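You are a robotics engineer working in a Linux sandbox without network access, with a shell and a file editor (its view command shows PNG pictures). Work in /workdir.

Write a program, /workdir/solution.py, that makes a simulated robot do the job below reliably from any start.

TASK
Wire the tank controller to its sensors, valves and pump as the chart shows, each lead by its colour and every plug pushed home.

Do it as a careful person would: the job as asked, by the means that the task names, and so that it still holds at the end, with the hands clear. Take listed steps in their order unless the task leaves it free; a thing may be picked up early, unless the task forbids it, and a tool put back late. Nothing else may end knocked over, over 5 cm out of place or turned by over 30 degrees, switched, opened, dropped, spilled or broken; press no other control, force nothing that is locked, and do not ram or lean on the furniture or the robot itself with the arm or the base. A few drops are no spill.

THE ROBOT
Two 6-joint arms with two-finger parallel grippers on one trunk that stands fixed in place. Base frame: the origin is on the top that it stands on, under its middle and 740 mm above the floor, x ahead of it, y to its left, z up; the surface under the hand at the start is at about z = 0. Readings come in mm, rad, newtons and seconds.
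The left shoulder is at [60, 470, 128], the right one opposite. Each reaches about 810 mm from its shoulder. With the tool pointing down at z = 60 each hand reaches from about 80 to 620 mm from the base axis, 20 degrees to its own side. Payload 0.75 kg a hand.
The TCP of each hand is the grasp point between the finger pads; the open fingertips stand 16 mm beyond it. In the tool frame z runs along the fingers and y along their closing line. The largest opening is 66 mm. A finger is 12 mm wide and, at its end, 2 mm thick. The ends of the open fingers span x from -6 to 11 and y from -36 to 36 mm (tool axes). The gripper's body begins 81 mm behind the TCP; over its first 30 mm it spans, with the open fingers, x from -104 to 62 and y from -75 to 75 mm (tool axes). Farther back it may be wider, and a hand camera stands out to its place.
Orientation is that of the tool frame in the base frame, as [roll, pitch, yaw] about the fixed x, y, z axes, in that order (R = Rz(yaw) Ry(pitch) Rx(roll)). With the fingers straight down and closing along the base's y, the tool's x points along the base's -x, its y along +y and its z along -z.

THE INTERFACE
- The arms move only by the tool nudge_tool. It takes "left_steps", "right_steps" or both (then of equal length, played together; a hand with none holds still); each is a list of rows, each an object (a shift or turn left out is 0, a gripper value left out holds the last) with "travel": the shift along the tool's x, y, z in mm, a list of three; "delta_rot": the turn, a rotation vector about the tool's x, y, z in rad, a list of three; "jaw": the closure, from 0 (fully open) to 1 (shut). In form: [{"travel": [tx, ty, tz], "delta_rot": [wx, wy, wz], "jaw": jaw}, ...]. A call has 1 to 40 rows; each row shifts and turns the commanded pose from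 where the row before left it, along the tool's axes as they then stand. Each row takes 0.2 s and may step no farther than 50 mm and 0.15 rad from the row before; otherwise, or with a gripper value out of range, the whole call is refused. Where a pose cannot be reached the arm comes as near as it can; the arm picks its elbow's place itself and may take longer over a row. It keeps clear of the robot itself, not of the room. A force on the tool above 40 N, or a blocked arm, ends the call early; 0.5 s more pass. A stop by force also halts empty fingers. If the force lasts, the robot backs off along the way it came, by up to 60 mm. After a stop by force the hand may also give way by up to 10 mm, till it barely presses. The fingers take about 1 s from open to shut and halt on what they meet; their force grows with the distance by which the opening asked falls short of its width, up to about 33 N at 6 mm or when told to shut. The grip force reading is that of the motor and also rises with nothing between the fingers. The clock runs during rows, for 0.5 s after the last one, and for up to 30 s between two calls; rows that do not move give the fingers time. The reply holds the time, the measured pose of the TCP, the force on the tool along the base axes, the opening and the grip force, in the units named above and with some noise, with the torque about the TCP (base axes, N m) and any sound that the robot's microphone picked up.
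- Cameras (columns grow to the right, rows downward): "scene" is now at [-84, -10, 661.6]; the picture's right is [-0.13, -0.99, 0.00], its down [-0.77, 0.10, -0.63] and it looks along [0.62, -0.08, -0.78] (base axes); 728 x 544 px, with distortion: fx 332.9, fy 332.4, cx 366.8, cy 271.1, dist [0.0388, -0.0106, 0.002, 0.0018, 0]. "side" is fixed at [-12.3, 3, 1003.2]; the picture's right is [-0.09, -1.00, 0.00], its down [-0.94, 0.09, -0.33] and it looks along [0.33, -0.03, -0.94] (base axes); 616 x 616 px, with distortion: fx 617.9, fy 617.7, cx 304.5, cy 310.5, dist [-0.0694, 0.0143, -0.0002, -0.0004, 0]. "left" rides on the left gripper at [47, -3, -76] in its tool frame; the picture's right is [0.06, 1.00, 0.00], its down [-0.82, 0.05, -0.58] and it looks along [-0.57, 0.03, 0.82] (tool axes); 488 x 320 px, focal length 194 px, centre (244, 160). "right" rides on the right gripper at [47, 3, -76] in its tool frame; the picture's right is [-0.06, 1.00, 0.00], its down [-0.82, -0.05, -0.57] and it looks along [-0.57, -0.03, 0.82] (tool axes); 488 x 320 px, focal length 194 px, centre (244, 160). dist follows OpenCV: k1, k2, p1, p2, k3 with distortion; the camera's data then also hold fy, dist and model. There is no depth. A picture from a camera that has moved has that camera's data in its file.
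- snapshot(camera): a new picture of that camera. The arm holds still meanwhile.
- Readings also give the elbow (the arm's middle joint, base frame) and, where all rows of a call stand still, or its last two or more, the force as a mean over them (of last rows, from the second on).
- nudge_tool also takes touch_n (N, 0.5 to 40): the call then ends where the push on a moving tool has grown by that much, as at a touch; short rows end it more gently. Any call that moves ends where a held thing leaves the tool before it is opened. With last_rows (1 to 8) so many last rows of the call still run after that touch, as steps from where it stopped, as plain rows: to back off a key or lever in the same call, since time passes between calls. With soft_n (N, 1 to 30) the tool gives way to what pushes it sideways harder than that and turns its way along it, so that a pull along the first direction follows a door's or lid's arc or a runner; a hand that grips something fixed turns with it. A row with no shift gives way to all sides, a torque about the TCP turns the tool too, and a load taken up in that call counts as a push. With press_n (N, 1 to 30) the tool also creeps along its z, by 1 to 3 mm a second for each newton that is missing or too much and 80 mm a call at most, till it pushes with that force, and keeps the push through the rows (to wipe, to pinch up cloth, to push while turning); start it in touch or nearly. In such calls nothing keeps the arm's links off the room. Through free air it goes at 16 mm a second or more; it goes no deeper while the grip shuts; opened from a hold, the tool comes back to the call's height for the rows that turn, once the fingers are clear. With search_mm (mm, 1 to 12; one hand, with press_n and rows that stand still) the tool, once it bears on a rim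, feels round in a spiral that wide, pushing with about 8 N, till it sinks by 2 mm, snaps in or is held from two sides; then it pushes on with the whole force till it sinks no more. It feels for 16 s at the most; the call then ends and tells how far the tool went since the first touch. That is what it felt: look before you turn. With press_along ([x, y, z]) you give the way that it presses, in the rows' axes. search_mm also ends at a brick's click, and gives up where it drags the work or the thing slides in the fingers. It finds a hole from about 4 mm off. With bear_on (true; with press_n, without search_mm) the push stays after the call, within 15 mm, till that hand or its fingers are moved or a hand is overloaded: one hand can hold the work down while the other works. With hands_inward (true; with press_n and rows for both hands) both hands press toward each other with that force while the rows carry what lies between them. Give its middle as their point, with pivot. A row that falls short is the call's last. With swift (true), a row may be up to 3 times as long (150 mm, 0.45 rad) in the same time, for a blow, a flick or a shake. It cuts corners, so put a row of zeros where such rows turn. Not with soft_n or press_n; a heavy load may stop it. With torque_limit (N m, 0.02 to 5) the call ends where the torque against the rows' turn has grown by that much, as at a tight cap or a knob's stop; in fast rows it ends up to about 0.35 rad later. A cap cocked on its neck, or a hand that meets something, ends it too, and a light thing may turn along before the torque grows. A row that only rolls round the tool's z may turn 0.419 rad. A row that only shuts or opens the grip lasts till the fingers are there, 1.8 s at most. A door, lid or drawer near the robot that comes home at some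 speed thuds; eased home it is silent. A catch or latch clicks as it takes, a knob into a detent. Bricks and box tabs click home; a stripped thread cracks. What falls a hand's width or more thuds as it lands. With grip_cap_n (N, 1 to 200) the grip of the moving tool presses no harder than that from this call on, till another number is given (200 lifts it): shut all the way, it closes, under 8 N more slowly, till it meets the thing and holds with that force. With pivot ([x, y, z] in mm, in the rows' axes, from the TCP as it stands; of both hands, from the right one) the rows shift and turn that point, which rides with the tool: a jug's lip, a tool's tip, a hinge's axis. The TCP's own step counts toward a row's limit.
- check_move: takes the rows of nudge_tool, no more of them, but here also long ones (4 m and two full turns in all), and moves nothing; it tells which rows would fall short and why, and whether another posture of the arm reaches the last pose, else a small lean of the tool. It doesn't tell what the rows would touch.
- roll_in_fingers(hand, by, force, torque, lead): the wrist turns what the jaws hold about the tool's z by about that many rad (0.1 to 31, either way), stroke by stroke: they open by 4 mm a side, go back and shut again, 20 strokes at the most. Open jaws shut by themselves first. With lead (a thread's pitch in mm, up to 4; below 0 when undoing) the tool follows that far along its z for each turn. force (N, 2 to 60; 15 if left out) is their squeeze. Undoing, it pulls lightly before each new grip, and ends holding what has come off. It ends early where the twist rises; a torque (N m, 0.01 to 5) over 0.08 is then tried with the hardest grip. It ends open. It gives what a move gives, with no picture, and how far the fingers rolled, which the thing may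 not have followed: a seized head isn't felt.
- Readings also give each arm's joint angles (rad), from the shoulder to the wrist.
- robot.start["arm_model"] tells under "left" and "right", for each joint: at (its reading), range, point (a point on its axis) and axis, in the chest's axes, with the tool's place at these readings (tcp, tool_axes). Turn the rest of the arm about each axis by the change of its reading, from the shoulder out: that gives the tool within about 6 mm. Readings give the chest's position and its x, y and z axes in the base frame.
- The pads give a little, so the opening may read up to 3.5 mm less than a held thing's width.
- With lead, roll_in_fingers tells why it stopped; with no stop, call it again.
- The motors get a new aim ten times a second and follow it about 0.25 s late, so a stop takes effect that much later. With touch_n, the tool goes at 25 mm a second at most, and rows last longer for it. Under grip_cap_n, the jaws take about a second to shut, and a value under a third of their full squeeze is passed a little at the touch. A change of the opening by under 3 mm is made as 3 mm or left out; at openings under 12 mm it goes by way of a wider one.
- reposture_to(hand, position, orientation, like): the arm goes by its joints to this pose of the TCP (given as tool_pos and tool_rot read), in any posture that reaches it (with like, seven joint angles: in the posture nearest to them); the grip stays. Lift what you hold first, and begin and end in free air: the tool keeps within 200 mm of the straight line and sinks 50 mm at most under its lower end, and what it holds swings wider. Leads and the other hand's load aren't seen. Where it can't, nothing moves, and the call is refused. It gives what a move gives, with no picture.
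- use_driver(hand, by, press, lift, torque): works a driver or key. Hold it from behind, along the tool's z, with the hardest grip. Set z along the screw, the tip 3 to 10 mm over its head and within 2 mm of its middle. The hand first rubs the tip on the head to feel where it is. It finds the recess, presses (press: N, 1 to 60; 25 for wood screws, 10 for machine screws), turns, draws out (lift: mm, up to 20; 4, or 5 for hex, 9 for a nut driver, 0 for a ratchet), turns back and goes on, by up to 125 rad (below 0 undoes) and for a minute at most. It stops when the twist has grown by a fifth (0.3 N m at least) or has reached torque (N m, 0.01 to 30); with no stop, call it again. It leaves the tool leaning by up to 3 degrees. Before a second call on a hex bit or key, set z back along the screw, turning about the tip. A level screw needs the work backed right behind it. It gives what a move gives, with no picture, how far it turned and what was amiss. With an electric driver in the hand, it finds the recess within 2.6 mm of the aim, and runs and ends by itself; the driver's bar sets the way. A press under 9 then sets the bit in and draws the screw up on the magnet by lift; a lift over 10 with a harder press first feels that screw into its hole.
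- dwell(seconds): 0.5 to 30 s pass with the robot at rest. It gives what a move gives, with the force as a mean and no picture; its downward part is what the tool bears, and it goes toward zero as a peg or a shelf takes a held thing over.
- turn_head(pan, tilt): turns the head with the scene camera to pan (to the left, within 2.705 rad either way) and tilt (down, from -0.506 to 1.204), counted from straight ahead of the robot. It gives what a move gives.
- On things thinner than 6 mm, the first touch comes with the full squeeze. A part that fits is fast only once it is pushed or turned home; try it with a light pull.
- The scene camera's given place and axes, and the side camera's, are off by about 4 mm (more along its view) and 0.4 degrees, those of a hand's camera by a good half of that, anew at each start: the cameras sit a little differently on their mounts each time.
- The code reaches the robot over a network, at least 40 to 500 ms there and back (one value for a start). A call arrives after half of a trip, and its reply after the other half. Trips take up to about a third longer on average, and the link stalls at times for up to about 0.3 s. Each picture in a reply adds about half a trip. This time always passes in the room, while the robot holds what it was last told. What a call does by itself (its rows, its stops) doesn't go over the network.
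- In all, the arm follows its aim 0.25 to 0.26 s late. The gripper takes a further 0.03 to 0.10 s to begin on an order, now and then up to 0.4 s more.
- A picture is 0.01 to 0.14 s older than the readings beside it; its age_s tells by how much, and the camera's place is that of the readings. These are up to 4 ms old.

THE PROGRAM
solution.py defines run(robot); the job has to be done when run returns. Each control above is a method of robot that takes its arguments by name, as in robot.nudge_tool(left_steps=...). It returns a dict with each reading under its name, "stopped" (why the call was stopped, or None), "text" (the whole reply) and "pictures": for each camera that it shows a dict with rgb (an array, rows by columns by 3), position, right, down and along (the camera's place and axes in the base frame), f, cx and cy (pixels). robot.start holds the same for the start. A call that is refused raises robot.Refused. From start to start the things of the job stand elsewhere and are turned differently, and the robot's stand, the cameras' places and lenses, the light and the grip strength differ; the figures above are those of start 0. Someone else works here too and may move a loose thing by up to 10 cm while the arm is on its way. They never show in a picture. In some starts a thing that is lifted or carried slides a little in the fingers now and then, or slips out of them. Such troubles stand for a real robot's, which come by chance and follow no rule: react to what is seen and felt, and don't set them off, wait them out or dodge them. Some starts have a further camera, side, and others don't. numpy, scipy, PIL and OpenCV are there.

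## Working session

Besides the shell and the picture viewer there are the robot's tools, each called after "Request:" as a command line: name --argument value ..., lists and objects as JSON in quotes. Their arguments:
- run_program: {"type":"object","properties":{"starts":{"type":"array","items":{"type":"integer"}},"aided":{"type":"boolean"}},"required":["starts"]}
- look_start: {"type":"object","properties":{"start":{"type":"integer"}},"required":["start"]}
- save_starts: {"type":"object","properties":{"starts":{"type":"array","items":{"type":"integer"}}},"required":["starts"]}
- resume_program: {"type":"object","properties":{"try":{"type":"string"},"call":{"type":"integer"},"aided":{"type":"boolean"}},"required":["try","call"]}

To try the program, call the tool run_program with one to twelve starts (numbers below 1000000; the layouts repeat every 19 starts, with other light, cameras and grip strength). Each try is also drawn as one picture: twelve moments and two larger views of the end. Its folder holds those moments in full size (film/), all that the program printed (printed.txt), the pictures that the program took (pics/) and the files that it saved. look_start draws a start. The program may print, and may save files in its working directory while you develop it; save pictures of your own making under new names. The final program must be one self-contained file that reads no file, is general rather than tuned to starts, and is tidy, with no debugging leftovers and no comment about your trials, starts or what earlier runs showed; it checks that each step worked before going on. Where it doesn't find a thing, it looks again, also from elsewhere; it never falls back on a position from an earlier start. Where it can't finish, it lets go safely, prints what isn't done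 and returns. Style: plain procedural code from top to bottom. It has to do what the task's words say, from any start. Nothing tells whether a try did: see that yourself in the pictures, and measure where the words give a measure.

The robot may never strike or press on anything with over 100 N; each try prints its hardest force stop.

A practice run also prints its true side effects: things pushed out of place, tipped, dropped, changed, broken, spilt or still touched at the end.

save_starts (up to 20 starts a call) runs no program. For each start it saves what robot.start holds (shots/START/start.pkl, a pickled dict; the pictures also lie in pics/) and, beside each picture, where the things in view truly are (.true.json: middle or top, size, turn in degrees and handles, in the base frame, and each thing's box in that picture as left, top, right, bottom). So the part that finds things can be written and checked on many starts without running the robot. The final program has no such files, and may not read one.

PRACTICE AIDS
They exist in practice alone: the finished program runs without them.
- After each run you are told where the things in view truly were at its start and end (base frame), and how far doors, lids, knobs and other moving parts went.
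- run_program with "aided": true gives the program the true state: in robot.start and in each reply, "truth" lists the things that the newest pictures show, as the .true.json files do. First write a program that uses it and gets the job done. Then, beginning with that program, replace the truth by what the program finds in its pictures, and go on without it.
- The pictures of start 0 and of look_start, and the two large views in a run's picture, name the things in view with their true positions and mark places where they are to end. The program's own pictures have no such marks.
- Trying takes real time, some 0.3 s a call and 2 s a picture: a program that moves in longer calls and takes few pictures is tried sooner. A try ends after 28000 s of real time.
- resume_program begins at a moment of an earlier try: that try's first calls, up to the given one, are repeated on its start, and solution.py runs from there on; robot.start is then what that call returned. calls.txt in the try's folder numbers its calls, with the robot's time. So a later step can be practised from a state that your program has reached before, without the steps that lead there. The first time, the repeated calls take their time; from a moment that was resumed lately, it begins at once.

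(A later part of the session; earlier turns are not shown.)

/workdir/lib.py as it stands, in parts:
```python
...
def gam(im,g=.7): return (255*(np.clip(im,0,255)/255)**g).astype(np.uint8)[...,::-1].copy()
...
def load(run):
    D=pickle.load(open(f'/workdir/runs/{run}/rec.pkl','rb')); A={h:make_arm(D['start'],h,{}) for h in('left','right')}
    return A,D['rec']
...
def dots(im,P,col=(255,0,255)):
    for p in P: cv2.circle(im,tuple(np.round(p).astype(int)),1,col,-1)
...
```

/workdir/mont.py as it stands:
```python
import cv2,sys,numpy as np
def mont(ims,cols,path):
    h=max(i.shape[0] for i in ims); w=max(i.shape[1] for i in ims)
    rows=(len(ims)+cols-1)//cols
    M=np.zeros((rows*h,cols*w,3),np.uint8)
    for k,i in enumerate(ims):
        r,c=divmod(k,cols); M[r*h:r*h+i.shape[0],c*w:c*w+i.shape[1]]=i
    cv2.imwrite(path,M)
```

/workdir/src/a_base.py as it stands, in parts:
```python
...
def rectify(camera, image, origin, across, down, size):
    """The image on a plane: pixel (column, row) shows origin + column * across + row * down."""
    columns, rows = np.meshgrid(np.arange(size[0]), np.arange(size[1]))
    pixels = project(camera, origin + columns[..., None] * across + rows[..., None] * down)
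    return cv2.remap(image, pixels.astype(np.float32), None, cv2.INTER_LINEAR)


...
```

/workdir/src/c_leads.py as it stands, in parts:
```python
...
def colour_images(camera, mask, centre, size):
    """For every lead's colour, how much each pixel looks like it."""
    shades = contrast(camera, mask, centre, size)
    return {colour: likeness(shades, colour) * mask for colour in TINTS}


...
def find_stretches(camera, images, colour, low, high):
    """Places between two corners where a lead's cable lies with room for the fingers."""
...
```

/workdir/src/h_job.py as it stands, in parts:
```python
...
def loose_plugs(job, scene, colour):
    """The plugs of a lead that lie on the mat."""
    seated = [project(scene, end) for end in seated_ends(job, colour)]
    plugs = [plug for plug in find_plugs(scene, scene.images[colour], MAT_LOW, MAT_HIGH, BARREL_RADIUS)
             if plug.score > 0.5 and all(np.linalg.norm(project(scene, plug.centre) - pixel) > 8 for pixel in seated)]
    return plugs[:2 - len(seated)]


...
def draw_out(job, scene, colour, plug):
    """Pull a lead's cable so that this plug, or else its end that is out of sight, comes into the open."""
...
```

```bash
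cd /workdir; cat src/h_job.py
```

```text
# ---------------------------------------------------------------- the job

MAT_LOW, MAT_HIGH = np.array([-420, -720]), np.array([0, 720])


def look_over(job, view=HEAD_VIEWS[0]):
    """A picture of the head camera with a colour image for every lead."""
    camera = head_picture(job, *view)
    camera.images = colour_images(camera, np.ones(camera.rgb.shape[:2], np.float32), -150 * X, 250)
    record('scene', camera=placed(camera, camera.position, camera.axes), seated=dict(job.seated), bench=job.bench)  #DBG
    return camera


def seated_ends(job, colour):
    """Where the barrels of a lead's seated plugs are."""
    return [socket_place(job.arms[0], socket) - COLLAR_END * X for socket in job.seated if job.seated[socket] == colour]


def loose_plugs(job, scene, colour):
    """The plugs of a lead that lie on the mat."""
    seated = [project(scene, end) for end in seated_ends(job, colour)]
    plugs = [plug for plug in find_plugs(scene, scene.images[colour], MAT_LOW, MAT_HIGH, BARREL_RADIUS)
             if plug.score > 0.5 and all(np.linalg.norm(project(scene, plug.centre) - pixel) > 8 for pixel in seated)]
    return plugs[:2 - len(seated)]


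def free_room(scene, colour):
    """A function that gives for points on the mat the distance to the nearest lead of another colour."""
    others = rectify(scene, other_leads(scene.images, colour), np.r_[MAT_LOW, CABLE_RADIUS], 2 * X, 2 * Y,
                     (MAT_HIGH - MAT_LOW) // 2)
    room = 2 * distance_transform_edt(others < 0.35)
    return lambda points: nearest(room, (points[..., :2] - MAT_LOW) / 2)


def free_spots(job, scene, colour, plug, takers):
    """Places and headings near a plug to lay it down where one of these arms can take it, the best first."""
    room, anchors = free_room(scene, colour), seated_ends(job, colour)
    spots = [np.array(spot, float) for spot in product(range(-280, -79, 20), range(-600, 601, 20))]
    spots = [spot for spot in spots if all(np.linalg.norm(spot - anchor[:2]) < LEAD_REACH for anchor in anchors)]
    spots.sort(key=lambda spot: np.linalg.norm(spot - plug.centre[:2]) / 8 - min(room(spot), 40))
    for spot, heading in product(spots, heading_of(plug) + np.array([0, 0.6, -0.6, 1.2, -1.2])):
        pose = grasp_pose(Record(centre=np.r_[spot, BARREL_RADIUS], axis=turn(Z * heading) @ X), GRASPS[0])
        if any(posture(arm, backed_off(pose, 90), bend=0.9) is not None for arm in takers):
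            yield spot, heading


def arms_for(job, socket):
    """The arms that can push a plug into a socket, the nearest first."""
    y = socket_place(job.arms[0], socket)[1] + job.bench[1]
    arms = [arm for arm in job.arms if plan_insertion(arm, USUAL_HOLD, socket) is not None]
    return sorted(arms, key=lambda arm: abs(y - arm.points[0, 1]))


def choose_arm(job, plug, socket):
    """The arm that takes the plug best, preferring one that also reaches the socket."""
    choices = []
    for arm in job.arms:
        grasp, roll = plan_grasp(arm, plug), plan_insertion(arm, USUAL_HOLD, socket)
        if grasp is not None:
            away = abs(socket_place(arm, socket)[1] + job.bench[1] - arm.points[0, 1])
            choices.append((grasp.cost + (30 if roll is None else 10 * abs(roll)) + away / 100, arm))
    if not choices:
        raise HemmedIn("neither hand can get at the plug")
    return min(choices, key=lambda choice: choice[0])[1]


def put_away(job):
    """Lay down whatever a hand may hold, close to where it is."""
    for arm in job.arms:
        if arm.holding and arm.opening > 4:
            plug = held_plug(arm)
            spots = [(np.array([min(plug.centre[0], -80) - back, plug.centre[1] + arm.side * aside]), heading_of(plug))
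                     for aside in (0, 50, -50, 100) for back in (0, 40, 80)]
            try:
                lay_down(job, arm, spots)
            except Trouble:
                log('  DROP')  #DBG
                send(job, arm, [], 26, rest=1)
        arm.holding = None


def draw_out(job, scene, colour, plug):
    """Pull a lead's cable so that this plug, or else its end that is out of sight, comes into the open."""
    stretches = find_stretches(scene, scene.images, colour, MAT_LOW, MAT_HIGH - [40, 0])[::3]
    anchors = seated_ends(job, colour)
    if plug is not None:
        end = plug.centre
    elif stretches:
        known = anchors + [other.centre for other in loose_plugs(job, scene, colour)] + [stretches[0].centre]
        end = max(stretches, key=lambda stretch: np.linalg.norm(stretch.centre - known[0])).centre
    else:
        raise Trouble("the " + colour + " lead is not to be seen")
    for stretch, shift in pulls(stretches, end, free_room(scene, colour), anchors)[:1500:3]:
        for arm in sorted(job.arms, key=lambda arm: -arm.side * (stretch.centre[1] + job.bench[1])):
            if cable_pose(arm, stretch, shift) is not None:
                pull_cable(job, arm, colour, stretch, shift)
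                return
    raise Trouble("the " + colour + " lead cannot be drawn out")


def find_loose_plug(job, colour, socket):
    """A picture of the bench, and the loose plug of this colour that lies most toward the socket or None."""
    for view in HEAD_VIEWS:
        scene = look_over(job, view)
        plugs = loose_plugs(job, scene, colour)
        log('connect', colour, socket, [(plug.centre.round(), round(np.degrees(heading_of(plug))), round(plug.score, 2)) for plug in plugs])  #DBG
        if plugs:
            break
    side = np.sign(socket_place(job.arms[0], socket)[1])
    return scene, max(plugs, key=lambda plug: side * plug.centre[1], default=None)


def connect(job, colour, socket):
    """Put a loose plug of this colour into the socket."""
    tried, hemmed_in = [], False
    for attempt in range(7):
        scene, plug = find_loose_plug(job, colour, socket)
        try:
            if plug is None or hemmed_in:
                hemmed_in = False
                draw_out(job, scene, colour, plug)
                continue
            arm = choose_arm(job, plug, socket)
            if pick_up(job, arm, colour, plug, tried) and plan_insertion(arm, arm.holding, socket) is not None:
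                insert(job, arm, colour, socket)
            else:
                lay_down(job, arm, free_spots(job, scene, colour, plug, arms_for(job, socket)))
        except Trouble as trouble:
            log('TROUBLE', trouble)  #DBG
            hemmed_in = isinstance(trouble, HemmedIn) or attempt % 3 == 2
            put_away(job)
        if socket in job.seated:
            return


def check_plugs(job):
    """Look at every seated plug and push it again if it stands out; gives the sockets that are in order."""
    good = set()
    for arm in job.arms:
        sockets = [socket for socket in job.seated if arms_for(job, socket)[0] is arm]
        for socket in sorted(sockets, key=lambda socket: arm.side * socket_place(arm, socket)[1]):
            log('connect', 'check', socket)  #DBG
            for pushes_left in (2, 1, 0):
                try:
                    found = look_at_socket(job, arm, job.seated[socket], socket)
                    if found is None:
                        del job.seated[socket]
                        break
                    if found[1] < 1.5:
                        good.add(socket)
                        break
                    if pushes_left:
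                        push_again(job, arm, socket, *found)
                except Trouble:
                    log('TROUBLE in check')  #DBG
                    park(job, arm)
        park(job, arm)
    return good


def wire_up(job, wires):
    """Connect the leads, those nearest to the equipment first; gives the sockets that are in order."""
    for _ in range(3):
        waiting = [wire for wire in wires if wire.device not in job.seated or wire.port not in job.seated]
        while waiting:
            scene = look_over(job)
            wire = max(waiting, key=lambda wire: max((plug.centre[0] for plug in loose_plugs(job, scene, wire.colour)),
                                                     default=0))
            waiting.remove(wire)
            for socket in (wire.device, wire.port):
                if socket not in job.seated:
                    connect(job, wire.colour, socket)
        good = check_plugs(job)
        if len(job.seated) == 2 * len(wires):
            break
    return good


def run(robot):
    seated = {}
    job = Record(robot=robot, arms=[make_arm(robot.start, name, seated) for name in ("left", "right")],
                 bench=np.zeros(3), head=None, names={}, seated=seated)
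    try:
        find_bench(job)
        for arm in job.arms:
            survey(job, arm)
            park(job, arm)
        wires = read_chart(job)
        good = wire_up(job, wires)
        look_over(job)  #DBG
    except (Trouble, robot.Refused) as trouble:
        print("Not done: the wiring was broken off, as", trouble)
        put_away(job)
        return
    for wire in wires:
        for socket, name in ((wire.port, "port %d" % (wire.port + 1)), (wire.device, "its device")):
            if socket not in good:
                print("Not done: the", wire.colour, "lead is not home in", name)
    if len(good) == 2 * len(wires):
        print("All leads are wired and pushed home.")
```

```bash
cd /workdir; cat src/c_leads.py
```

```text
# ---------------------------------------------------------------- seeing the leads
# A plug is the middle of its barrel and the direction of its pin; its parts are measured from there.

BARREL_END, BARREL_RADIUS = 9.35, 7.47
BOOT_END, BOOT_RADIUS = -17.8, 4.0
COLLAR_END, COLLAR_RADIUS = 18.5, 7.4
PIN_END = 27.2
CABLE_RADIUS = 2.5

# Logarithm of red, green and blue against the mat, less its mean.
TINTS = {"red": [0.75, -0.38, -0.37], "green": [-0.25, 0.31, -0.06], "blue": [-0.44, -0.08, 0.52],
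         "yellow": [0.56, 0.25, -0.81], "white": [0.08, -0.07, -0.01]}


def contrast(camera, mask, centre, size):
    """Logarithm of the picture over the colour of the mat around centre."""
    points = np.r_[min(centre[0], -size / 2), centre[1], 0] + size / 20 * np.mgrid[-20:21, -20:21, 0:1].reshape(3, -1).T
    pixels = project(camera, points[points[:, 0] < -10])
    seen = nearest(camera.rgb, pixels[sample(mask, pixels) > 0.99])
    mat = np.median(seen if len(seen) > 20 else camera.rgb[mask > 0], axis=0)
    return np.log((camera.rgb + 8.0) / (mat + 8.0)).astype(np.float32)


def likeness(contrast, colour):
    """From 0 to 1, how much each pixel looks like a lead of this colour."""
    tint, brightness = np.array(TINTS[colour], np.float32), contrast.mean(-1)
    hue = contrast - brightness[..., None]
    if colour == "white":
        pale = np.clip(2 - np.linalg.norm(hue - tint, axis=-1) / 0.08, 0, 1)
        return np.clip((brightness - 0.06) / 0.27, 0, 1) * pale
    along = hue @ tint / (tint @ tint)
    aside = np.linalg.norm(hue - along[..., None] * tint, axis=-1) / np.linalg.norm(tint)
    return np.clip((along - 1.5 * aside) / 0.7, 0, 1)


def colour_images(camera, mask, centre, size):
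    """For every lead's colour, how much each pixel looks like it."""
    shades = contrast(camera, mask, centre, size)
    return {colour: likeness(shades, colour) * mask for colour in TINTS}


def other_leads(images, colour):
    return np.max([image for name, image in images.items() if name != colour], 0)


def patch(along, across, weight):
    points = list(product(along, across))
    return [(u, v, weight / len(points)) for u, v in points]


# Where a plug shows its colour (weights above 0) and where it doesn't.
PLUG_PATTERN = np.array(patch((-8, -4, 0, 4, 9), (-5.5, 0, 5.5), 0.7) + patch((-13, -17), (-2, 2), 0.12)
                        + patch((-23, -27, -31, -35), (0,), 0.18) + patch((-7, 1, 9), (-12, 12), -0.35)
                        + patch((-16, -21, -26), (-7.5, 7.5), -0.35) + patch((15, 18), (-4, 0, 4), -0.12)
                        + patch((24, 30, 36), (-3, 0, 3), -0.25))


CABLE_PATTERN = np.array(patch((-12, -6, 0, 6, 12), (0,), 1.0) + patch((-8, 0, 8), (-8, 8), -1.0))
FINGER_PATTERN = np.array(patch(range(-10, 11, 5), range(-15, 16, 3), 1.0))


def pattern_scores(camera, image, pattern, centres, headings):
    """How well a level pattern fits the image at each centre and heading."""
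    turned = np.array([(pattern * [1, 1, 0]) @ turn(Z * heading).T for heading in headings])
    return sample(image, project(camera, centres[:, None, None] + turned)) @ pattern[:, 2]


def best_plug(camera, image, around, reach, step, headings):
    """The level plug near a point that fits the colour image best."""
    count = int(reach / step)
    centres = around + step * np.mgrid[-count:count + 1, -count:count + 1, 0:1].reshape(3, -1).T
    scores = pattern_scores(camera, image, PLUG_PATTERN, centres, headings)
    place, heading = np.unravel_index(scores.argmax(), scores.shape)
    return Record(centre=centres[place], axis=turn(Z * headings[heading]) @ X, score=scores.max())


def heading_of(plug):
    return np.arctan2(plug.axis[1], plug.axis[0])


def find_plugs(camera, image, low, high, height, count=4):
    """Plugs lying at this height between two corners, the clearest first."""
    size = ((np.array(high) - low) / 2).astype(int)
    origin = np.r_[low, height]
    top = rectify(camera, image, origin, 2 * X, 2 * Y, size)
    thick = cv2.GaussianBlur(top, (0, 0), 2.2) - 0.7 * cv2.GaussianBlur(top, (0, 0), 7)
    plugs = []
    while len(plugs) < count and thick.max() > 0.22:
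        row, column = np.unravel_index(thick.argmax(), thick.shape)
        cv2.circle(thick, (int(column), int(row)), 9, 0, -1)
        plug = best_plug(camera, image, origin + [2 * column, 2 * row, 0], 7.5, 2.5, np.radians(np.arange(0, 360, 12)))
        plugs.append(best_plug(camera, image, plug.centre, 2, 1, heading_of(plug) + np.radians(np.arange(-9, 10, 3))))
    plugs.sort(key=lambda plug: -plug.score)
    return [plug for k, plug in enumerate(plugs)
            if all(np.linalg.norm(plug.centre - other.centre) > 14 for other in plugs[:k])]


def find_stretches(camera, images, colour, low, high):
    """Places between two corners where a lead's cable lies with room for the fingers."""
    centres = np.mgrid[low[0]:high[0]:2, low[1]:high[1]:2, CABLE_RADIUS:CABLE_RADIUS + 1].reshape(3, -1).T
    centres = centres[sample(images[colour], project(camera, centres)) > 0.3]
    headings = np.radians(np.arange(0, 180, 10))
    others = (other_leads(images, colour) > 0.35).astype(np.float32)
    scores = (pattern_scores(camera, images[colour], CABLE_PATTERN, centres, headings)
              - 4 * pattern_scores(camera, others, FINGER_PATTERN, centres, headings))
    return [Record(centre=centre, axis=turn(Z * headings[score.argmax()]) @ X, score=score.max())
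            for centre, score in zip(centres, scores) if score.max() > 0.3]


def pin_end(plug):
    return plug.centre + PIN_END * plug.axis


def beside_plug(camera, plug):
    """1 where the picture shows anything but this plug."""
    ring = [unit(np.cross(plug.axis, Z)) * np.cos(a) + Z * np.sin(a) for a in np.arange(8) * np.pi / 4]
    body = np.array([plug.centre + along * plug.axis + radius * way for way in ring
                     for along, radius in ((BOOT_END - 4, 5), (-BARREL_END, 8.5), (COLLAR_END, 8.5), (PIN_END, 3))])
    mask = np.ones(camera.rgb.shape[:2], np.float32)
    return cv2.fillConvexPoly(mask, cv2.convexHull(project(camera, body).round().astype(np.int32)), 0)


def changed(plug, change):
    return Record(centre=plug.centre + change[:3], axis=turn(change[3:]) @ plug.axis)


def outline_spots(camera, plug):
    """Spots on a plug's visible edges: place along it, radius, angle from the camera's side, and 1 for a rim."""
    spots = []
    for start, end, radius, count in ((BOOT_END, -BARREL_END - 3, BOOT_RADIUS, 3), (-BARREL_END, BARREL_END, BARREL_RADIUS, 7),
                                      (BARREL_END, COLLAR_END, COLLAR_RADIUS, 3)):
        spots += product(np.linspace(start + 1.5, end - 1.5, count), [radius], (-90, 90), [0])
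    near, far = np.linspace(-60, 60, 9), (-135, -120, -105, 105, 120, 135)
    sight = unit(camera.position - plug.centre) @ plug.axis
    spots += product([BARREL_END], [BARREL_RADIUS], near, [1])
    spots += product([COLLAR_END], [COLLAR_RADIUS], near, [1])
    spots += product([-BARREL_END], [BARREL_RADIUS], near, [1])
    spots += product([BOOT_END], [BOOT_RADIUS], near[::2], [1])
    if sight < -0.35:
        spots += product([-BARREL_END], [BARREL_RADIUS], far, [1])
        spots += product([BOOT_END], [BOOT_RADIUS], (-130, -110, 110, 130), [1])
    return np.array(spots)


def outline(camera, plug, spots):
    """Points of the edges in space, with the directions across and along them."""
    along, radius, angle, rim = spots.T[..., None]
    sight = camera.position - plug.centre
    sight -= (sight @ plug.axis) * plug.axis
    angle = np.where(rim, np.radians(angle), np.sign(angle) * np.arccos(radius / np.linalg.norm(sight)))
    outward = np.cos(angle) * unit(sight) + np.sin(angle) * np.cross(plug.axis, unit(sight))
    return (plug.centre + along * plug.axis + radius * outward, np.where(rim, plug.axis, outward),
            np.where(rim, np.cross(plug.axis, outward), plug.axis))


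def tones(camera):
    return cv2.GaussianBlur(np.sqrt(camera.rgb / np.float32(np.percentile(camera.rgb, 95))), (0, 0), 0.6)


def search_plug(camera, plug, shifts, turns):
    """Of all these shifts and turns of a plug, the one whose edges fit the picture best, and how well."""
    image = cv2.GaussianBlur(tones(camera), (0, 0), 0.6)
    slope = np.stack([cv2.Sobel(image, -1, 1, 0), cv2.Sobel(image, -1, 0, 1)], -1)
    products = np.stack([(slope[..., i] * slope[..., j]).sum(2) for i, j in ((0, 0), (0, 1), (1, 1))], -1)
    total = products[..., :1] + products[..., 2:]
    grain = np.dstack([products[..., 0] - products[..., 2], 2 * products[..., 1]]) / (total + 0.04)
    spots = outline_spots(camera, plug)
    best = Record(score=-np.inf)
    for spin in turns:
        points, across, along = outline(camera, changed(plug, np.r_[0, 0, 0, spin]), spots)
        x, y = picture_normals(camera, points, across, along)[1].T
        scores = agreement(grain, project(camera, points + shifts[:, None]), np.c_[x * x - y * y, 2 * x * y]) / len(spots)
        if scores.max() > best.score:
            best = Record(**vars(changed(plug, np.r_[shifts[scores.argmax()], spin])), score=scores.max())
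    return best


def fit_plug(camera, plug, spread):
    """The plug moved onto its edges in the picture by about spread at most; scored by the share of them found."""
    spots, image, change = outline_spots(camera, plug), tones(camera), np.zeros(6)
    for reach in (2, 1.5, 1.25):
        pixels, normals = picture_normals(camera, *outline(camera, changed(plug, change), spots))
        found, steepness = find_steps(image, pixels, normals, reach)
        weights = np.clip(steepness / 0.04 - 0.25, 0, 1) / 0.35

        def misfit(change):
            apart = project(camera, outline(camera, changed(plug, change), spots)[0]) - found
            return np.r_[(apart * normals).sum(1) * weights, change / spread]

        result = least_squares(misfit, change, loss="soft_l1", x_scale=spread, ftol=1e-4)
        change = result.x
    fitted = changed(plug, change)
    fitted.score = np.mean((weights > 0.5) & (np.abs(result.fun[:-6]) < 0.7 * weights))
    fitted.dbg = spots, found, normals, weights  #DBG
    return fitted


def colour_shares(camera, images, plug):
    """The share of a plug's near side, from the boot to the collar, that shows each colour."""
    along, across = np.array(list(product(np.arange(BOOT_END + 2, COLLAR_END, 1.5), (-0.5, 0, 0.5)))).T
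    side = unit(np.cross(plug.axis, camera.position - plug.centre))
    outward = across[:, None] * side + 0.85 * np.cross(side, plug.axis)
    radius = np.where(along < -BARREL_END, BOOT_RADIUS, BARREL_RADIUS)
    pixels = project(camera, plug.centre + along[:, None] * plug.axis + radius[:, None] * outward)
    off_bright_collar = along < BARREL_END - 2
    return {colour: np.mean((nearest(image, pixels) > 0.5) & (off_bright_collar | (colour != "white")))
            for colour, image in images.items()}


def is_covered(camera, images, plug, colour):
    """Whether another lead lies across a plug."""
    return other_leads(colour_shares(camera, images, plug), colour) > 0.05
```

```bash
cd /workdir; cat src/b_bench.py src/e_survey.py; cat dv.py
```

```text
# ---------------------------------------------------------------- the equipment and its edges
# Sockets are numbered: first the ports from left to right, then the devices from left to right.

PORTS = 5
PORT_PLACES = 46.0 * (PORTS // 2 - np.arange(PORTS))
SOCKET_HEIGHT = 40.0
CONTROLLER_HEIGHT = 78.4
DEVICE_HEIGHT = 72.5
NAME_HEIGHT = 61.9


def label_edges(centre, across, along, count):
    """Points on the rim of a white label: place, direction toward the bright side, surface normal."""
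    normal = unit(np.cross(across, along))
    edges = []
    for sign in (1, -1):
        edges += [(centre + sign * along + t * across, -sign * unit(along), normal)
                  for t in np.linspace(-0.8, 0.8, count)]
        edges += [(centre + sign * across + t * along, -sign * unit(across), normal) for t in (-0.6, 0, 0.6)]
    return edges


def ring_edges(radius, sign, count):
    ways = [np.array([0, np.cos(a), np.sin(a)]) for a in np.arange(count) * 2 * np.pi / count]
    return [(SOCKET_HEIGHT * Z + radius * way, sign * way, -X) for way in ways]


PORT_EDGES = np.array(label_edges(np.array([-0.2, 0, 64.0]), -9.2 * Y, 8.3 * Z, 4)
                      + label_edges(np.array([15.0, 0, CONTROLLER_HEIGHT]), -10.2 * Y, 9.4 * X, 4)
                      + ring_edges(7.2, 1, 16) + ring_edges(9.75, -1, 16))
DEVICE_EDGES = np.array(label_edges(np.array([-0.2, 0, NAME_HEIGHT]), -31.2 * Y, 6.6 * Z, 7) + ring_edges(7.3, 1, 32))


def socket_edges(sockets):
    """Edge points around the given sockets, and the socket of each."""
    parts = [PORT_EDGES if socket < PORTS else DEVICE_EDGES for socket in sockets]
    return np.concatenate(parts), np.repeat(sockets, [len(part) for part in parts])


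def socket_places(fit):
    """The y of every socket."""
    return np.r_[PORT_PLACES, fit[DEVICES]]


def edge_places(fit, edges, owners):
    return edges[:, 0] + socket_places(fit)[owners, None] * Y


def picture_normals(camera, points, inward, along):
    """Pixels of edge points, and the edges' normals in the picture, toward the inward side."""
    pixels = project(camera, points)
    tangent = project(camera, points + 0.1 * along) - pixels
    normals = unit(np.c_[-tangent[:, 1], tangent[:, 0]] + 1e-12)
    return pixels, normals * np.sign((normals * (project(camera, points + 0.1 * inward) - pixels)).sum(1))[:, None]


def seen_edges(camera, points, edges):
    """Pixels and normals of the equipment's edges, and which of them face the camera."""
    pixels, normals = picture_normals(camera, points, edges[:, 1], np.cross(edges[:, 1], edges[:, 2]))
    sight = unit(points - camera.position)
    return pixels, normals, ((sight * edges[:, 2]).sum(1) < -0.35) & (sight @ camera.axes[:, 2] > 0.6)


def find_steps(image, pixels, normals, reach):
    """The sharpest rise of a grey image, or change of a colour image, along each normal: its pixel and steepness."""
    offsets = np.arange(-reach - 0.5, reach + 0.51, 0.25)
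    probes = pixels[:, None] + offsets[:, None] * normals[:, None]
    values = np.array([sample(channel, probes) for channel in cv2.split(image)])
    rise = values[..., 4:] - values[..., :-4]
    rise = rise[0] if len(rise) == 1 else np.linalg.norm(rise, axis=0)
    best = rise.argmax(1)
    steepness = rise.max(1)
    near = np.abs(np.arange(rise.shape[1]) - best[:, None]) <= 5
    weights = np.maximum(rise - 0.6 * steepness[:, None], 0) * near + 1e-9
    found = (weights * offsets[2:-2]).sum(1) / weights.sum(1)
    return pixels + found[:, None] * normals, steepness * ((best > 0) & (best < rise.shape[1] - 1))


def edge_image(camera):
    """The red channel sets the labels and socket rings off best."""
    red = camera.rgb[..., 0].astype(np.float32)
    return cv2.GaussianBlur(red / np.percentile(red, 97), (0, 0), 0.6)


def slopes(camera, blur):
    image = cv2.GaussianBlur(edge_image(camera), (0, 0), blur)
    slope = np.dstack([cv2.Sobel(image, -1, 1, 0), cv2.Sobel(image, -1, 0, 1)])
    return slope / (np.linalg.norm(slope, axis=2, keepdims=True) + 0.2)


def nearest(image, pixels):
    columns = np.clip(pixels[..., 0].round().astype(int), 0, image.shape[1] - 1)
    return image[np.clip(pixels[..., 1].round().astype(int), 0, image.shape[0] - 1), columns]


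def agreement(slope, pixels, normals):
    """How well the picture's slopes agree with edges expected at these pixels."""
    return (nearest(slope, pixels) * normals).sum((-1, -2))


def tealness(rgb):
    return np.log((rgb[..., 1:].min(-1) + 12.0) / (rgb[..., 0] + 12.0))


def find_controller(camera):
    """x, y and heading of the bench frame from a picture of the head camera, or None."""
    top = rectify(camera, tealness(camera.rgb), np.array([620, 400, 60.0]), -4 * Y, -4 * X, (200, 100))
    row, column = np.unravel_index(cv2.blur(top, (60, 25)).argmax(), top.shape)
    edges, owners = socket_edges(range(PORTS))
    points = edges[:, 0] + PORT_PLACES[owners, None] * Y
    slope = slopes(camera, 0.7)
    shifts = np.mgrid[-60:61:2, -70:71:2, 0:1].reshape(3, -1).T
    best_score, best_place = 0.15 * len(edges), None
    for heading in np.radians([-6, -3, 0, 3, 6]):
        place = np.array([580 - 4 * row, 400 - 4 * column, heading])
        trial = placed(camera, *to_bench(place, (camera.position, camera.axes)))
        scores = agreement(slope, project(trial, points + shifts[:, None]), seen_edges(trial, points, edges)[1])
        if scores.max() > best_score:
            best_score, best_place = scores.max(), place + turn(Z * heading) @ shifts[scores.argmax()]
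    return best_place


def find_devices(camera):
    """The y of the five dark sockets beside the controller, or None."""
    face = cv2.blur(rectify(camera, edge_image(camera), np.array([0, -600, SOCKET_HEIGHT - 20]), Y, Z, (1201, 41)), (7, 5))
    around = np.min([np.roll(face, shift, (0, 1))
                     for shift in ((0, 15), (0, -15), (14, 0), (14, 14), (14, -14), (-20, 0))], 0)
    places = np.arange(-600.0, 601)
    darkness = ((around - face) / (around + 0.1))[17:24].max(0)
    darkness *= (np.abs(places) > 150) & (np.abs(places) < 560) & (face[40] > 1.05 * face[3])
    found = []
    while len(found) < PORTS and darkness.max() > 0.1:
        found.append(places[darkness.argmax()])
        darkness[np.abs(places - found[-1]) < 60] = 0
    return sorted(found, reverse=True) if len(found) == PORTS else None


def rough_aim(camera, mask, points, edges, reach):
    """The turn of the camera that brings the expected edges roughly onto those in the picture."""
    slope = slopes(camera, 1.3) * mask[..., None]
    shifts = np.mgrid[-reach:reach + 1:2, -reach:reach + 1:2].reshape(2, -1).T
    best_score, best_turn = -np.inf, None
    for roll in 0.03 * np.arange(-(reach // 7), reach // 7 + 1):
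        pixels, normals, facing = seen_edges(nudged(camera, np.r_[0, 0, 0, roll * camera.axes[:, 2]]), points, edges)
        trials = pixels[facing] + shifts[:, None]
        scores = agreement(slope, trials, normals[facing]) / (nearest(mask, trials).sum(1) + 30)
        right, down = shifts[scores.argmax()] * 0.9 / camera.focal
        if scores.max() > best_score:
            best_score, best_turn = scores.max(), camera.axes @ [down, -right, roll]
    return np.r_[0, 0, 0, best_turn]


def match_edges(camera, mask, fit, sockets, reach, spread):
    """The change of the camera's pose that fits the edges around these sockets, and the edges found."""
    edges, owners = socket_edges(sockets)
    points = edge_places(fit, edges, owners)
    image = edge_image(camera)
    change = rough_aim(camera, mask, points, edges, reach)
    for reach in (4, 3, 2.5, 2, 1.5):
        pixels, normals, facing = seen_edges(nudged(camera, change), points, edges)
        found, steepness = find_steps(image, pixels, normals, reach)
        expected = facing & (sample(mask, pixels) > 0.99)
        good = expected & (steepness > 0.025)

        def misfit(change):
            apart = project(nudged(camera, change), points[good]) - found[good]
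            return np.r_[(apart * normals[good]).sum(1) / 0.5, change / spread]

        result = least_squares(misfit, change, loss="soft_l1", x_scale=spread, ftol=1e-4)
        change = result.x
    good[good] = np.abs(result.fun[:-6]) < 1.6
    return Record(change=change, edges=edges[good], owners=owners[good], pixels=found[good], normals=normals[good],
                  share=good.sum() / max(expected.sum(), 1))


# ---------------------------------------------------------------- calibrating an arm on the equipment

def calibrate(arm):
    """Fit the arm's errors and the equipment's place to all the arm's views of the equipment."""
    def misfit(fit):
        parts = [(fit - arm.first_fit) / SPREAD]
        for camera, match in arm.views:
            apart = project(on_hand(arm, camera, fit), edge_places(fit, match.edges, match.owners)) - match.pixels
            parts.append((apart * match.normals).sum(1) * 10 / np.sqrt(len(apart) + 40))
        return np.concatenate(parts)

    arm.fit = least_squares(misfit, arm.fit, x_scale=SPREAD, ftol=1e-3).x


def add_view(arm, camera):
    """Find the equipment in a hand picture and add it to the arm's calibration; False if it isn't found."""
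    doubt = 1 / (1 + len(arm.views))
    match = match_edges(on_hand(arm, camera), free_of_fingers(arm, camera), arm.fit, range(2 * PORTS),
                        8 + 2 * int(18 * doubt), np.r_[[20 * doubt] * 3, [0.1] * 3])
    log('view', arm.name, len(match.pixels), round(match.share, 2), match.change.round(3))  #DBG
    if match.share < 0.8 or len(match.pixels) < 30:
        return False
    arm.views.append((camera, match))
    calibrate(arm)
    return True


# ---------------------------------------------------------------- surveying the bench and reading the chart

HEAD_VIEWS = ((0.0, 0.95), (0.15, 0.8), (-0.15, 0.85), (0.0, 1.1))


def find_bench(job):
    """Set up the bench frame from a picture of the head camera."""
    for view in HEAD_VIEWS:
        camera = head_picture(job, *view)
        place = find_controller(camera)
        if place is not None:
            devices = find_devices(placed(camera, *to_bench(place, (camera.position, camera.axes))))
            if devices is not None:
                job.bench = place
                for arm in job.arms:
                    arm.fit[BENCH], arm.fit[DEVICES] = place, devices
                    arm.first_fit = arm.fit.copy()
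                log('bench', place, np.array(devices))  #DBG
                return
    raise Trouble("the controller and its five devices were not found")


def view_pose(arm, target, distance, heading, lean, bias):
    """A pose near the wanted one from which the hand camera sees target, bias off the tool's z; or None."""
    points = hand_points(WIDEST)
    for less, aside, roll in sorted(product((0, 0.12, 0.24, -0.12), (0, 40, 80, 120), (0, 0.2)),
                                    key=lambda c: 3 * abs(c[0]) + c[1] / 100 + c[2]):
        axes = tool_axes(heading, lean - less, -arm.side * roll)
        sight = distance * np.array([-np.sin(bias), 0, np.cos(bias)])
        pose = (target + arm.side * aside * Y - axes @ (arm.mount[0] + sight), axes)
        if pose[0][2] > 70 and clearance(arm, [pose], points)[0] > 25 and posture(arm, pose) is not None:
            return pose
    return None


def look_at(job, arm, y, distance, heading, lean, bias):
    """Add a view of the equipment at y to the arm's calibration; gives the picture if that worked."""
    pose = view_pose(arm, np.array([0, y, 50.0]), distance, heading, lean, bias)
    if pose is None:
        log('no view pose', arm.name, y, distance, heading, lean)  #DBG
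        return None
    try:
        travel(job, arm, pose, WIDEST, rest=1)
    except Trouble:
        return None
    camera = hand_picture(job, arm)
    record('view', arm=arm.name, camera=camera)  #DBG
    return camera if add_view(arm, camera) else None


def ink(grey):
    """Writing without the shading of its ground."""
    grey = np.log(grey.astype(np.float32) + 10)
    return cv2.GaussianBlur(grey, (0, 0), 0.8) - cv2.GaussianBlur(grey, (0, 0), sigmaX=7, sigmaY=0.8)


def name_picture(arm, camera, socket):
    """The name on a device's front, cut out tightly; None if a finger hides it."""
    corner = np.array([0, socket_places(arm.fit)[socket] + 29.5, NAME_HEIGHT + 5])
    grey, free = (rectify(on_hand(arm, camera), image, corner, -0.4 * Y, -0.4 * Z, (148, 26))
                  for image in (camera.rgb.mean(2), free_of_fingers(arm, camera, 1)))
    return ink(grey) if free.min() > 0.9 else None


def survey(job, arm):
    """Calibrate the arm on the controller, and take the names of the devices on its side."""
    side = arm.side
    for y, distance, heading, lean, bias in ((20, 210, 0, 0.6, 0.15), (20, 190, -0.6, 0.5, 0.3), (50, 190, 0.45, 0.5, 0.3),
                                             (46, 170, 0, 0.2, 0.6), (92, 150, 0, 0.4, 0.35)):
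        look_at(job, arm, side * y, distance, side * heading, lean, bias)
    sockets = [socket for socket in range(PORTS, 2 * PORTS) if socket_places(arm.fit)[socket] * side > 0]
    for socket in sockets[::-side]:
        for distance, heading, lean in ((165, 0, 0.45), (180, 0.3, 0.4), (190, -0.3, 0.3)):
            camera = look_at(job, arm, socket_places(arm.fit)[socket], distance, heading, lean, 0.22)
            job.names[socket] = None if camera is None else name_picture(arm, camera, socket)
            if job.names[socket] is not None:
                break
        else:
            raise Trouble("a device's name could not be read")
    if len(arm.views) < 4:
        raise Trouble("the " + arm.name + " hand's camera did not find the equipment")
    log('fit', arm.name, np.degrees(arm.fit[:6]), arm.fit[6:9], arm.fit[12:])  #DBG
    record('fit', arm=arm.name, fit=arm.fit.copy())  #DBG


def chart_rows(camera):
    """For each port from the top, the hue of its bar and a picture of its device's name; or None."""
    slope = turn(0.45 * Y) @ Z
    chart = rectify(camera, camera.rgb, np.array([130, 400, 0]) + 460 * slope, -Y, -slope, (800, 440))
    teal = (tealness(chart) - np.median(tealness(chart)) > 0.4).astype(np.uint8)
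    cv2.drawContours(teal, cv2.findContours(teal, cv2.RETR_EXTERNAL, cv2.CHAIN_APPROX_SIMPLE)[0], -1, 1, -1)
    teal = cv2.morphologyEx(cv2.morphologyEx(teal, cv2.MORPH_CLOSE, np.ones((1, 21))), cv2.MORPH_OPEN, np.ones((21, 1)))
    boxes = cv2.connectedComponentsWithStats(teal)[2]
    cells = sorted(((y + h / 2, x + w / 2) for x, y, w, h, _ in boxes if 65 < w < 130 and 25 < h < 55))
    if len(cells) != PORTS:
        return None
    pitch = (cells[-1][0] - cells[0][0]) / (PORTS - 1)
    rows = []
    for y, x in cells:
        def part(left, right, top, bottom):
            return chart[int(y + top * pitch):int(y + bottom * pitch), int(x + left * pitch):int(x + right * pitch)]
        name = part(4.3, 7.9, -0.5, 0.5)
        tint = np.log((np.median(part(1.5, 4, 0.12, 0.24), (0, 1)) + 8) / (np.median(name, (0, 1)) + 8))
        rows.append((tint - tint.mean(), ink(cv2.resize(name.mean(2), None, fx=60 / pitch, fy=60 / pitch))))
    return rows


def resemblance(name, written):
    """How well a device's name matches the one written in a row of the chart."""
    return max(cv2.matchTemplate(written, cv2.resize(name, None, fx=scale, fy=scale * stretch), cv2.TM_CCOEFF_NORMED).max()
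               for scale in np.arange(0.92, 1.2, 0.015) for stretch in (0.9, 1.0, 1.1))


def read_chart(job):
    """The colour, port and device of every lead."""
    for view in HEAD_VIEWS:
        rows = chart_rows(head_picture(job, *view))
        if rows is None:
            continue
        tints = np.array(list(TINTS.values()))
        colours = linear_sum_assignment([np.linalg.norm(tints - tint, axis=1) for tint, _ in rows])[1]
        scores = np.array([[resemblance(job.names[PORTS + k], written) for k in range(PORTS)] for _, written in rows])
        devices = linear_sum_assignment(scores, maximize=True)[1]
        log('chart', colours, devices, '\n', scores)  #DBG
        if (scores.argmax(1) == devices).sum() >= PORTS - 1:
            return [Record(colour=list(TINTS)[colour], port=port, device=PORTS + int(device))
                    for port, (colour, device) in enumerate(zip(colours, devices))]
    raise Trouble("the chart could not be read")
import numpy as np, cv2, json, pickle, glob, os
from mont import mont
from scipy.spatial.transform import Rotation as Rot
def load(p):
    p=p[:-4] if p.endswith('.png') else p
    c=json.load(open(p+'.json'))
    c={k:(np.array(v,float) if isinstance(v,list) else v) for k,v in c.items()}
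    c['rgb']=cv2.imread(p+'.png')[...,::-1].copy()
    return c
def axes(c):
    U,_,V=np.linalg.svd(np.array([c['right'],c['down'],c['along']]).T); return U@V
def proj(c,P):
    q=(np.asarray(P,float)-c['position'])@axes(c)
    x,y=q[...,0]/q[...,2],q[...,1]/q[...,2]
    if 'dist' in c:
        k1,k2,p1,p2,k3=c['dist']; r=x*x+y*y; g=1+r*(k1+r*(k2+r*k3))
        x,y=x*g+2*p1*x*y+p2*(r+2*x*x), y*g+p1*(r+2*y*y)+2*p2*x*y
    return np.stack([c['f']*x+c['cx'],c.get('fy',c['f'])*y+c['cy']],-1)
def ray(c,uv):
    K=np.array([[c['f'],0,c['cx']],[0,c.get('fy',c['f']),c['cy']],[0,0,1]])
    q=cv2.undistortPoints(np.array(uv,float).reshape(-1,1,2),K,c.get('dist',np.zeros(5))).reshape(-1,2)
    d=np.c_[q,np.ones(len(q))]@axes(c).T
    return (d/np.linalg.norm(d,axis=1,keepdims=True)).reshape(np.shape(uv)[:-1]+(3,))
def hit(c,uv,ax,val):
    d=ray(c,uv); return c['position']+d*((val-c['position'][ax])/d[...,ax])[...,None]
def warp(c,o,u,v,w,h):
    j,i=np.meshgrid(np.arange(w),np.arange(h))
    uv=proj(c,np.array(o)+j[...,None]*np.array(u)+i[...,None]*np.array(v)).astype(np.float32)
    return cv2.remap(c['rgb'],uv[...,0],uv[...,1],cv2.INTER_CUBIC)
def save(n,rgb): cv2.imwrite('/workdir/v/'+n+'.png',np.ascontiguousarray(rgb[...,::-1]) if rgb.ndim==3 else rgb)
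def up(im,k): return cv2.resize(im,None,fx=k,fy=k,interpolation=cv2.INTER_CUBIC)
```

```bash
cd /workdir; cat > t15.py <<'E'
exec(open('lib.py').read())
np.set_printoptions(precision=1); ims=[]
for s,t,colour in ((16,236,'red'),(16,334,'red'),(0,276,'red'),(14,272,'green'),(1,170,'white'),(16,477,'blue')):
    A,R=load(f'016_start{s}')
    for r in R:
        if r['kind']=='fit': A[r['arm']].fit=r['fit']
    r=[r for r in R if r['kind']=='scene' and abs(r['t']-t)<1.5][-1]; sc=r['camera']
    for a in A.values(): a.seated=r['seated']
    job=Record(arms=list(A.values()),seated=r['seated'],bench=r['bench'])
    sc.images=colour_images(sc,np.ones(sc.rgb.shape[:2],np.float32),-150*X,250)
    P=loose_plugs(job,sc,colour); plug=min(P,key=lambda p:p.centre[1]); t0=time.time()
    top=gam(rectify(sc,sc.rgb,np.array([60,520,2.5]),-1.2*Y,-1.2*X,(860,330))); g=lambda p:np.array([(520-p[1])/1.2,(60-p[0])/1.2])
    dots(top,[g(x.centre) for x in find_stretches(sc,sc.images,colour,MAT_LOW,MAT_HIGH-[40,0])[::5]])
    def pull_cable(job,arm,colour,st,sh):
        cv2.arrowedLine(top,tuple(g(st.centre).astype(int)),tuple(g(st.centre+sh).astype(int)),(0,0,0),2); print(arm.name,st.centre,sh,round(time.time()-t0,2))
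    try: draw_out(job,sc,colour,plug)
    except Trouble as e: print(s,t,e,round(time.time()-t0,2))
    cv2.circle(top,tuple(g(plug.centre).astype(int)),16,(0,0,0),1); ims.append(top)
mont(ims,2,'v/a.png')
E
python3 t15.py
```

```text
16 236 the red lead cannot be drawn out 0.35
left [-116.     8.     2.5] [ 34.4 -83.1   0. ] 0.45
right [-108.  -194.     2.5] [-120.1   49.7    0. ] 0.33
right [-116.  -186.     2.5] [23.  55.4  0. ] 0.51
right [ -62.  -150.     2.5] [-49.7 120.1   0. ] 0.84
left [-218.   -36.     2.5] [23.  55.4  0. ] 0.33
```

View /workdir/v/a.png

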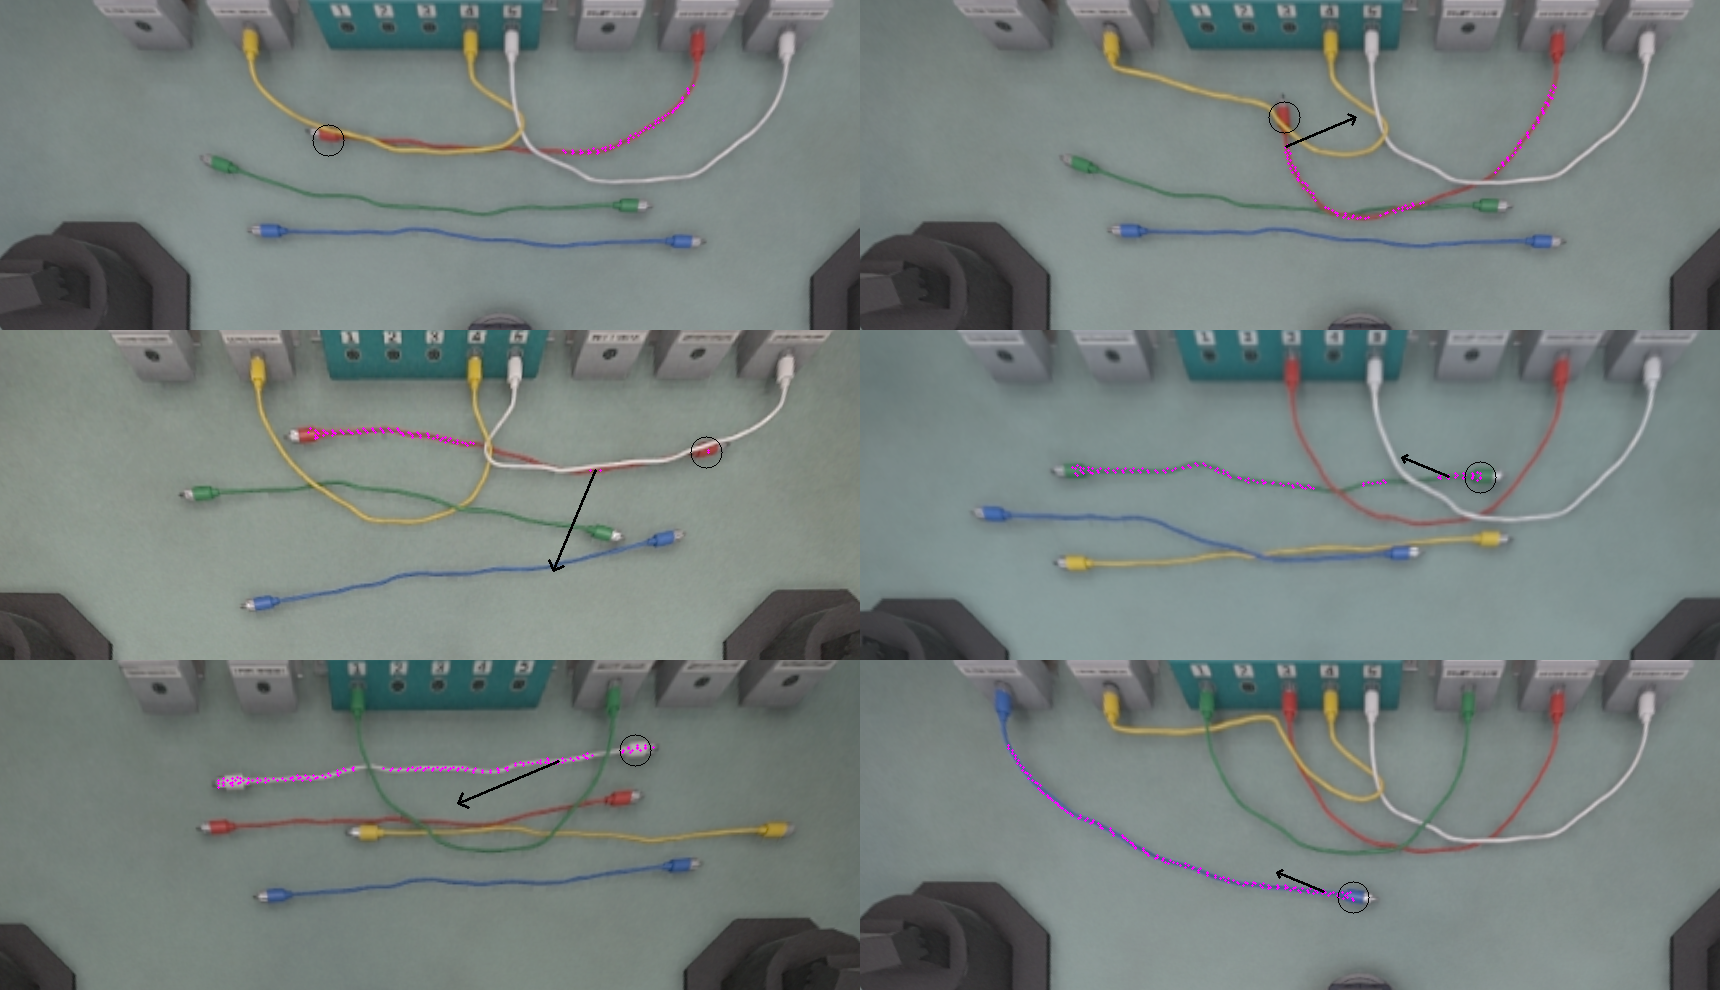

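```bash
cd /workdir; cat > t16.py <<'E'
exec(open('lib.py').read())
np.set_printoptions(precision=2); ims=[]
for s,t,colour in ((16,334,'red'),(0,276,'red'),(14,272,'green')):
    A,R=load(f'016_start{s}')
    r=[r for r in R if r['kind']=='scene' and abs(r['t']-t)<1.5][-1]; sc=r['camera']
    one=np.ones(sc.rgb.shape[:2],np.float32)
    sc.images=colour_images(sc,one,-150*X,250)
    f=lambda im:rectify(sc,im,np.array([0,320,2.5]),-1.0*Y,-1.0*X,(760,260))
    ims.append(gam(f(sc.rgb)))
    I=sc.images
    c=np.dstack([I['blue']+I['white'],I['green']+I['white']+I['yellow'],I['red']+I['white']+I['yellow']])
    ims.append((255*np.clip(f(c),0,1)).astype(np.uint8))
mont(ims,2,'v/a.png')
E
python3 t16.py
```

```text
(no output)
```

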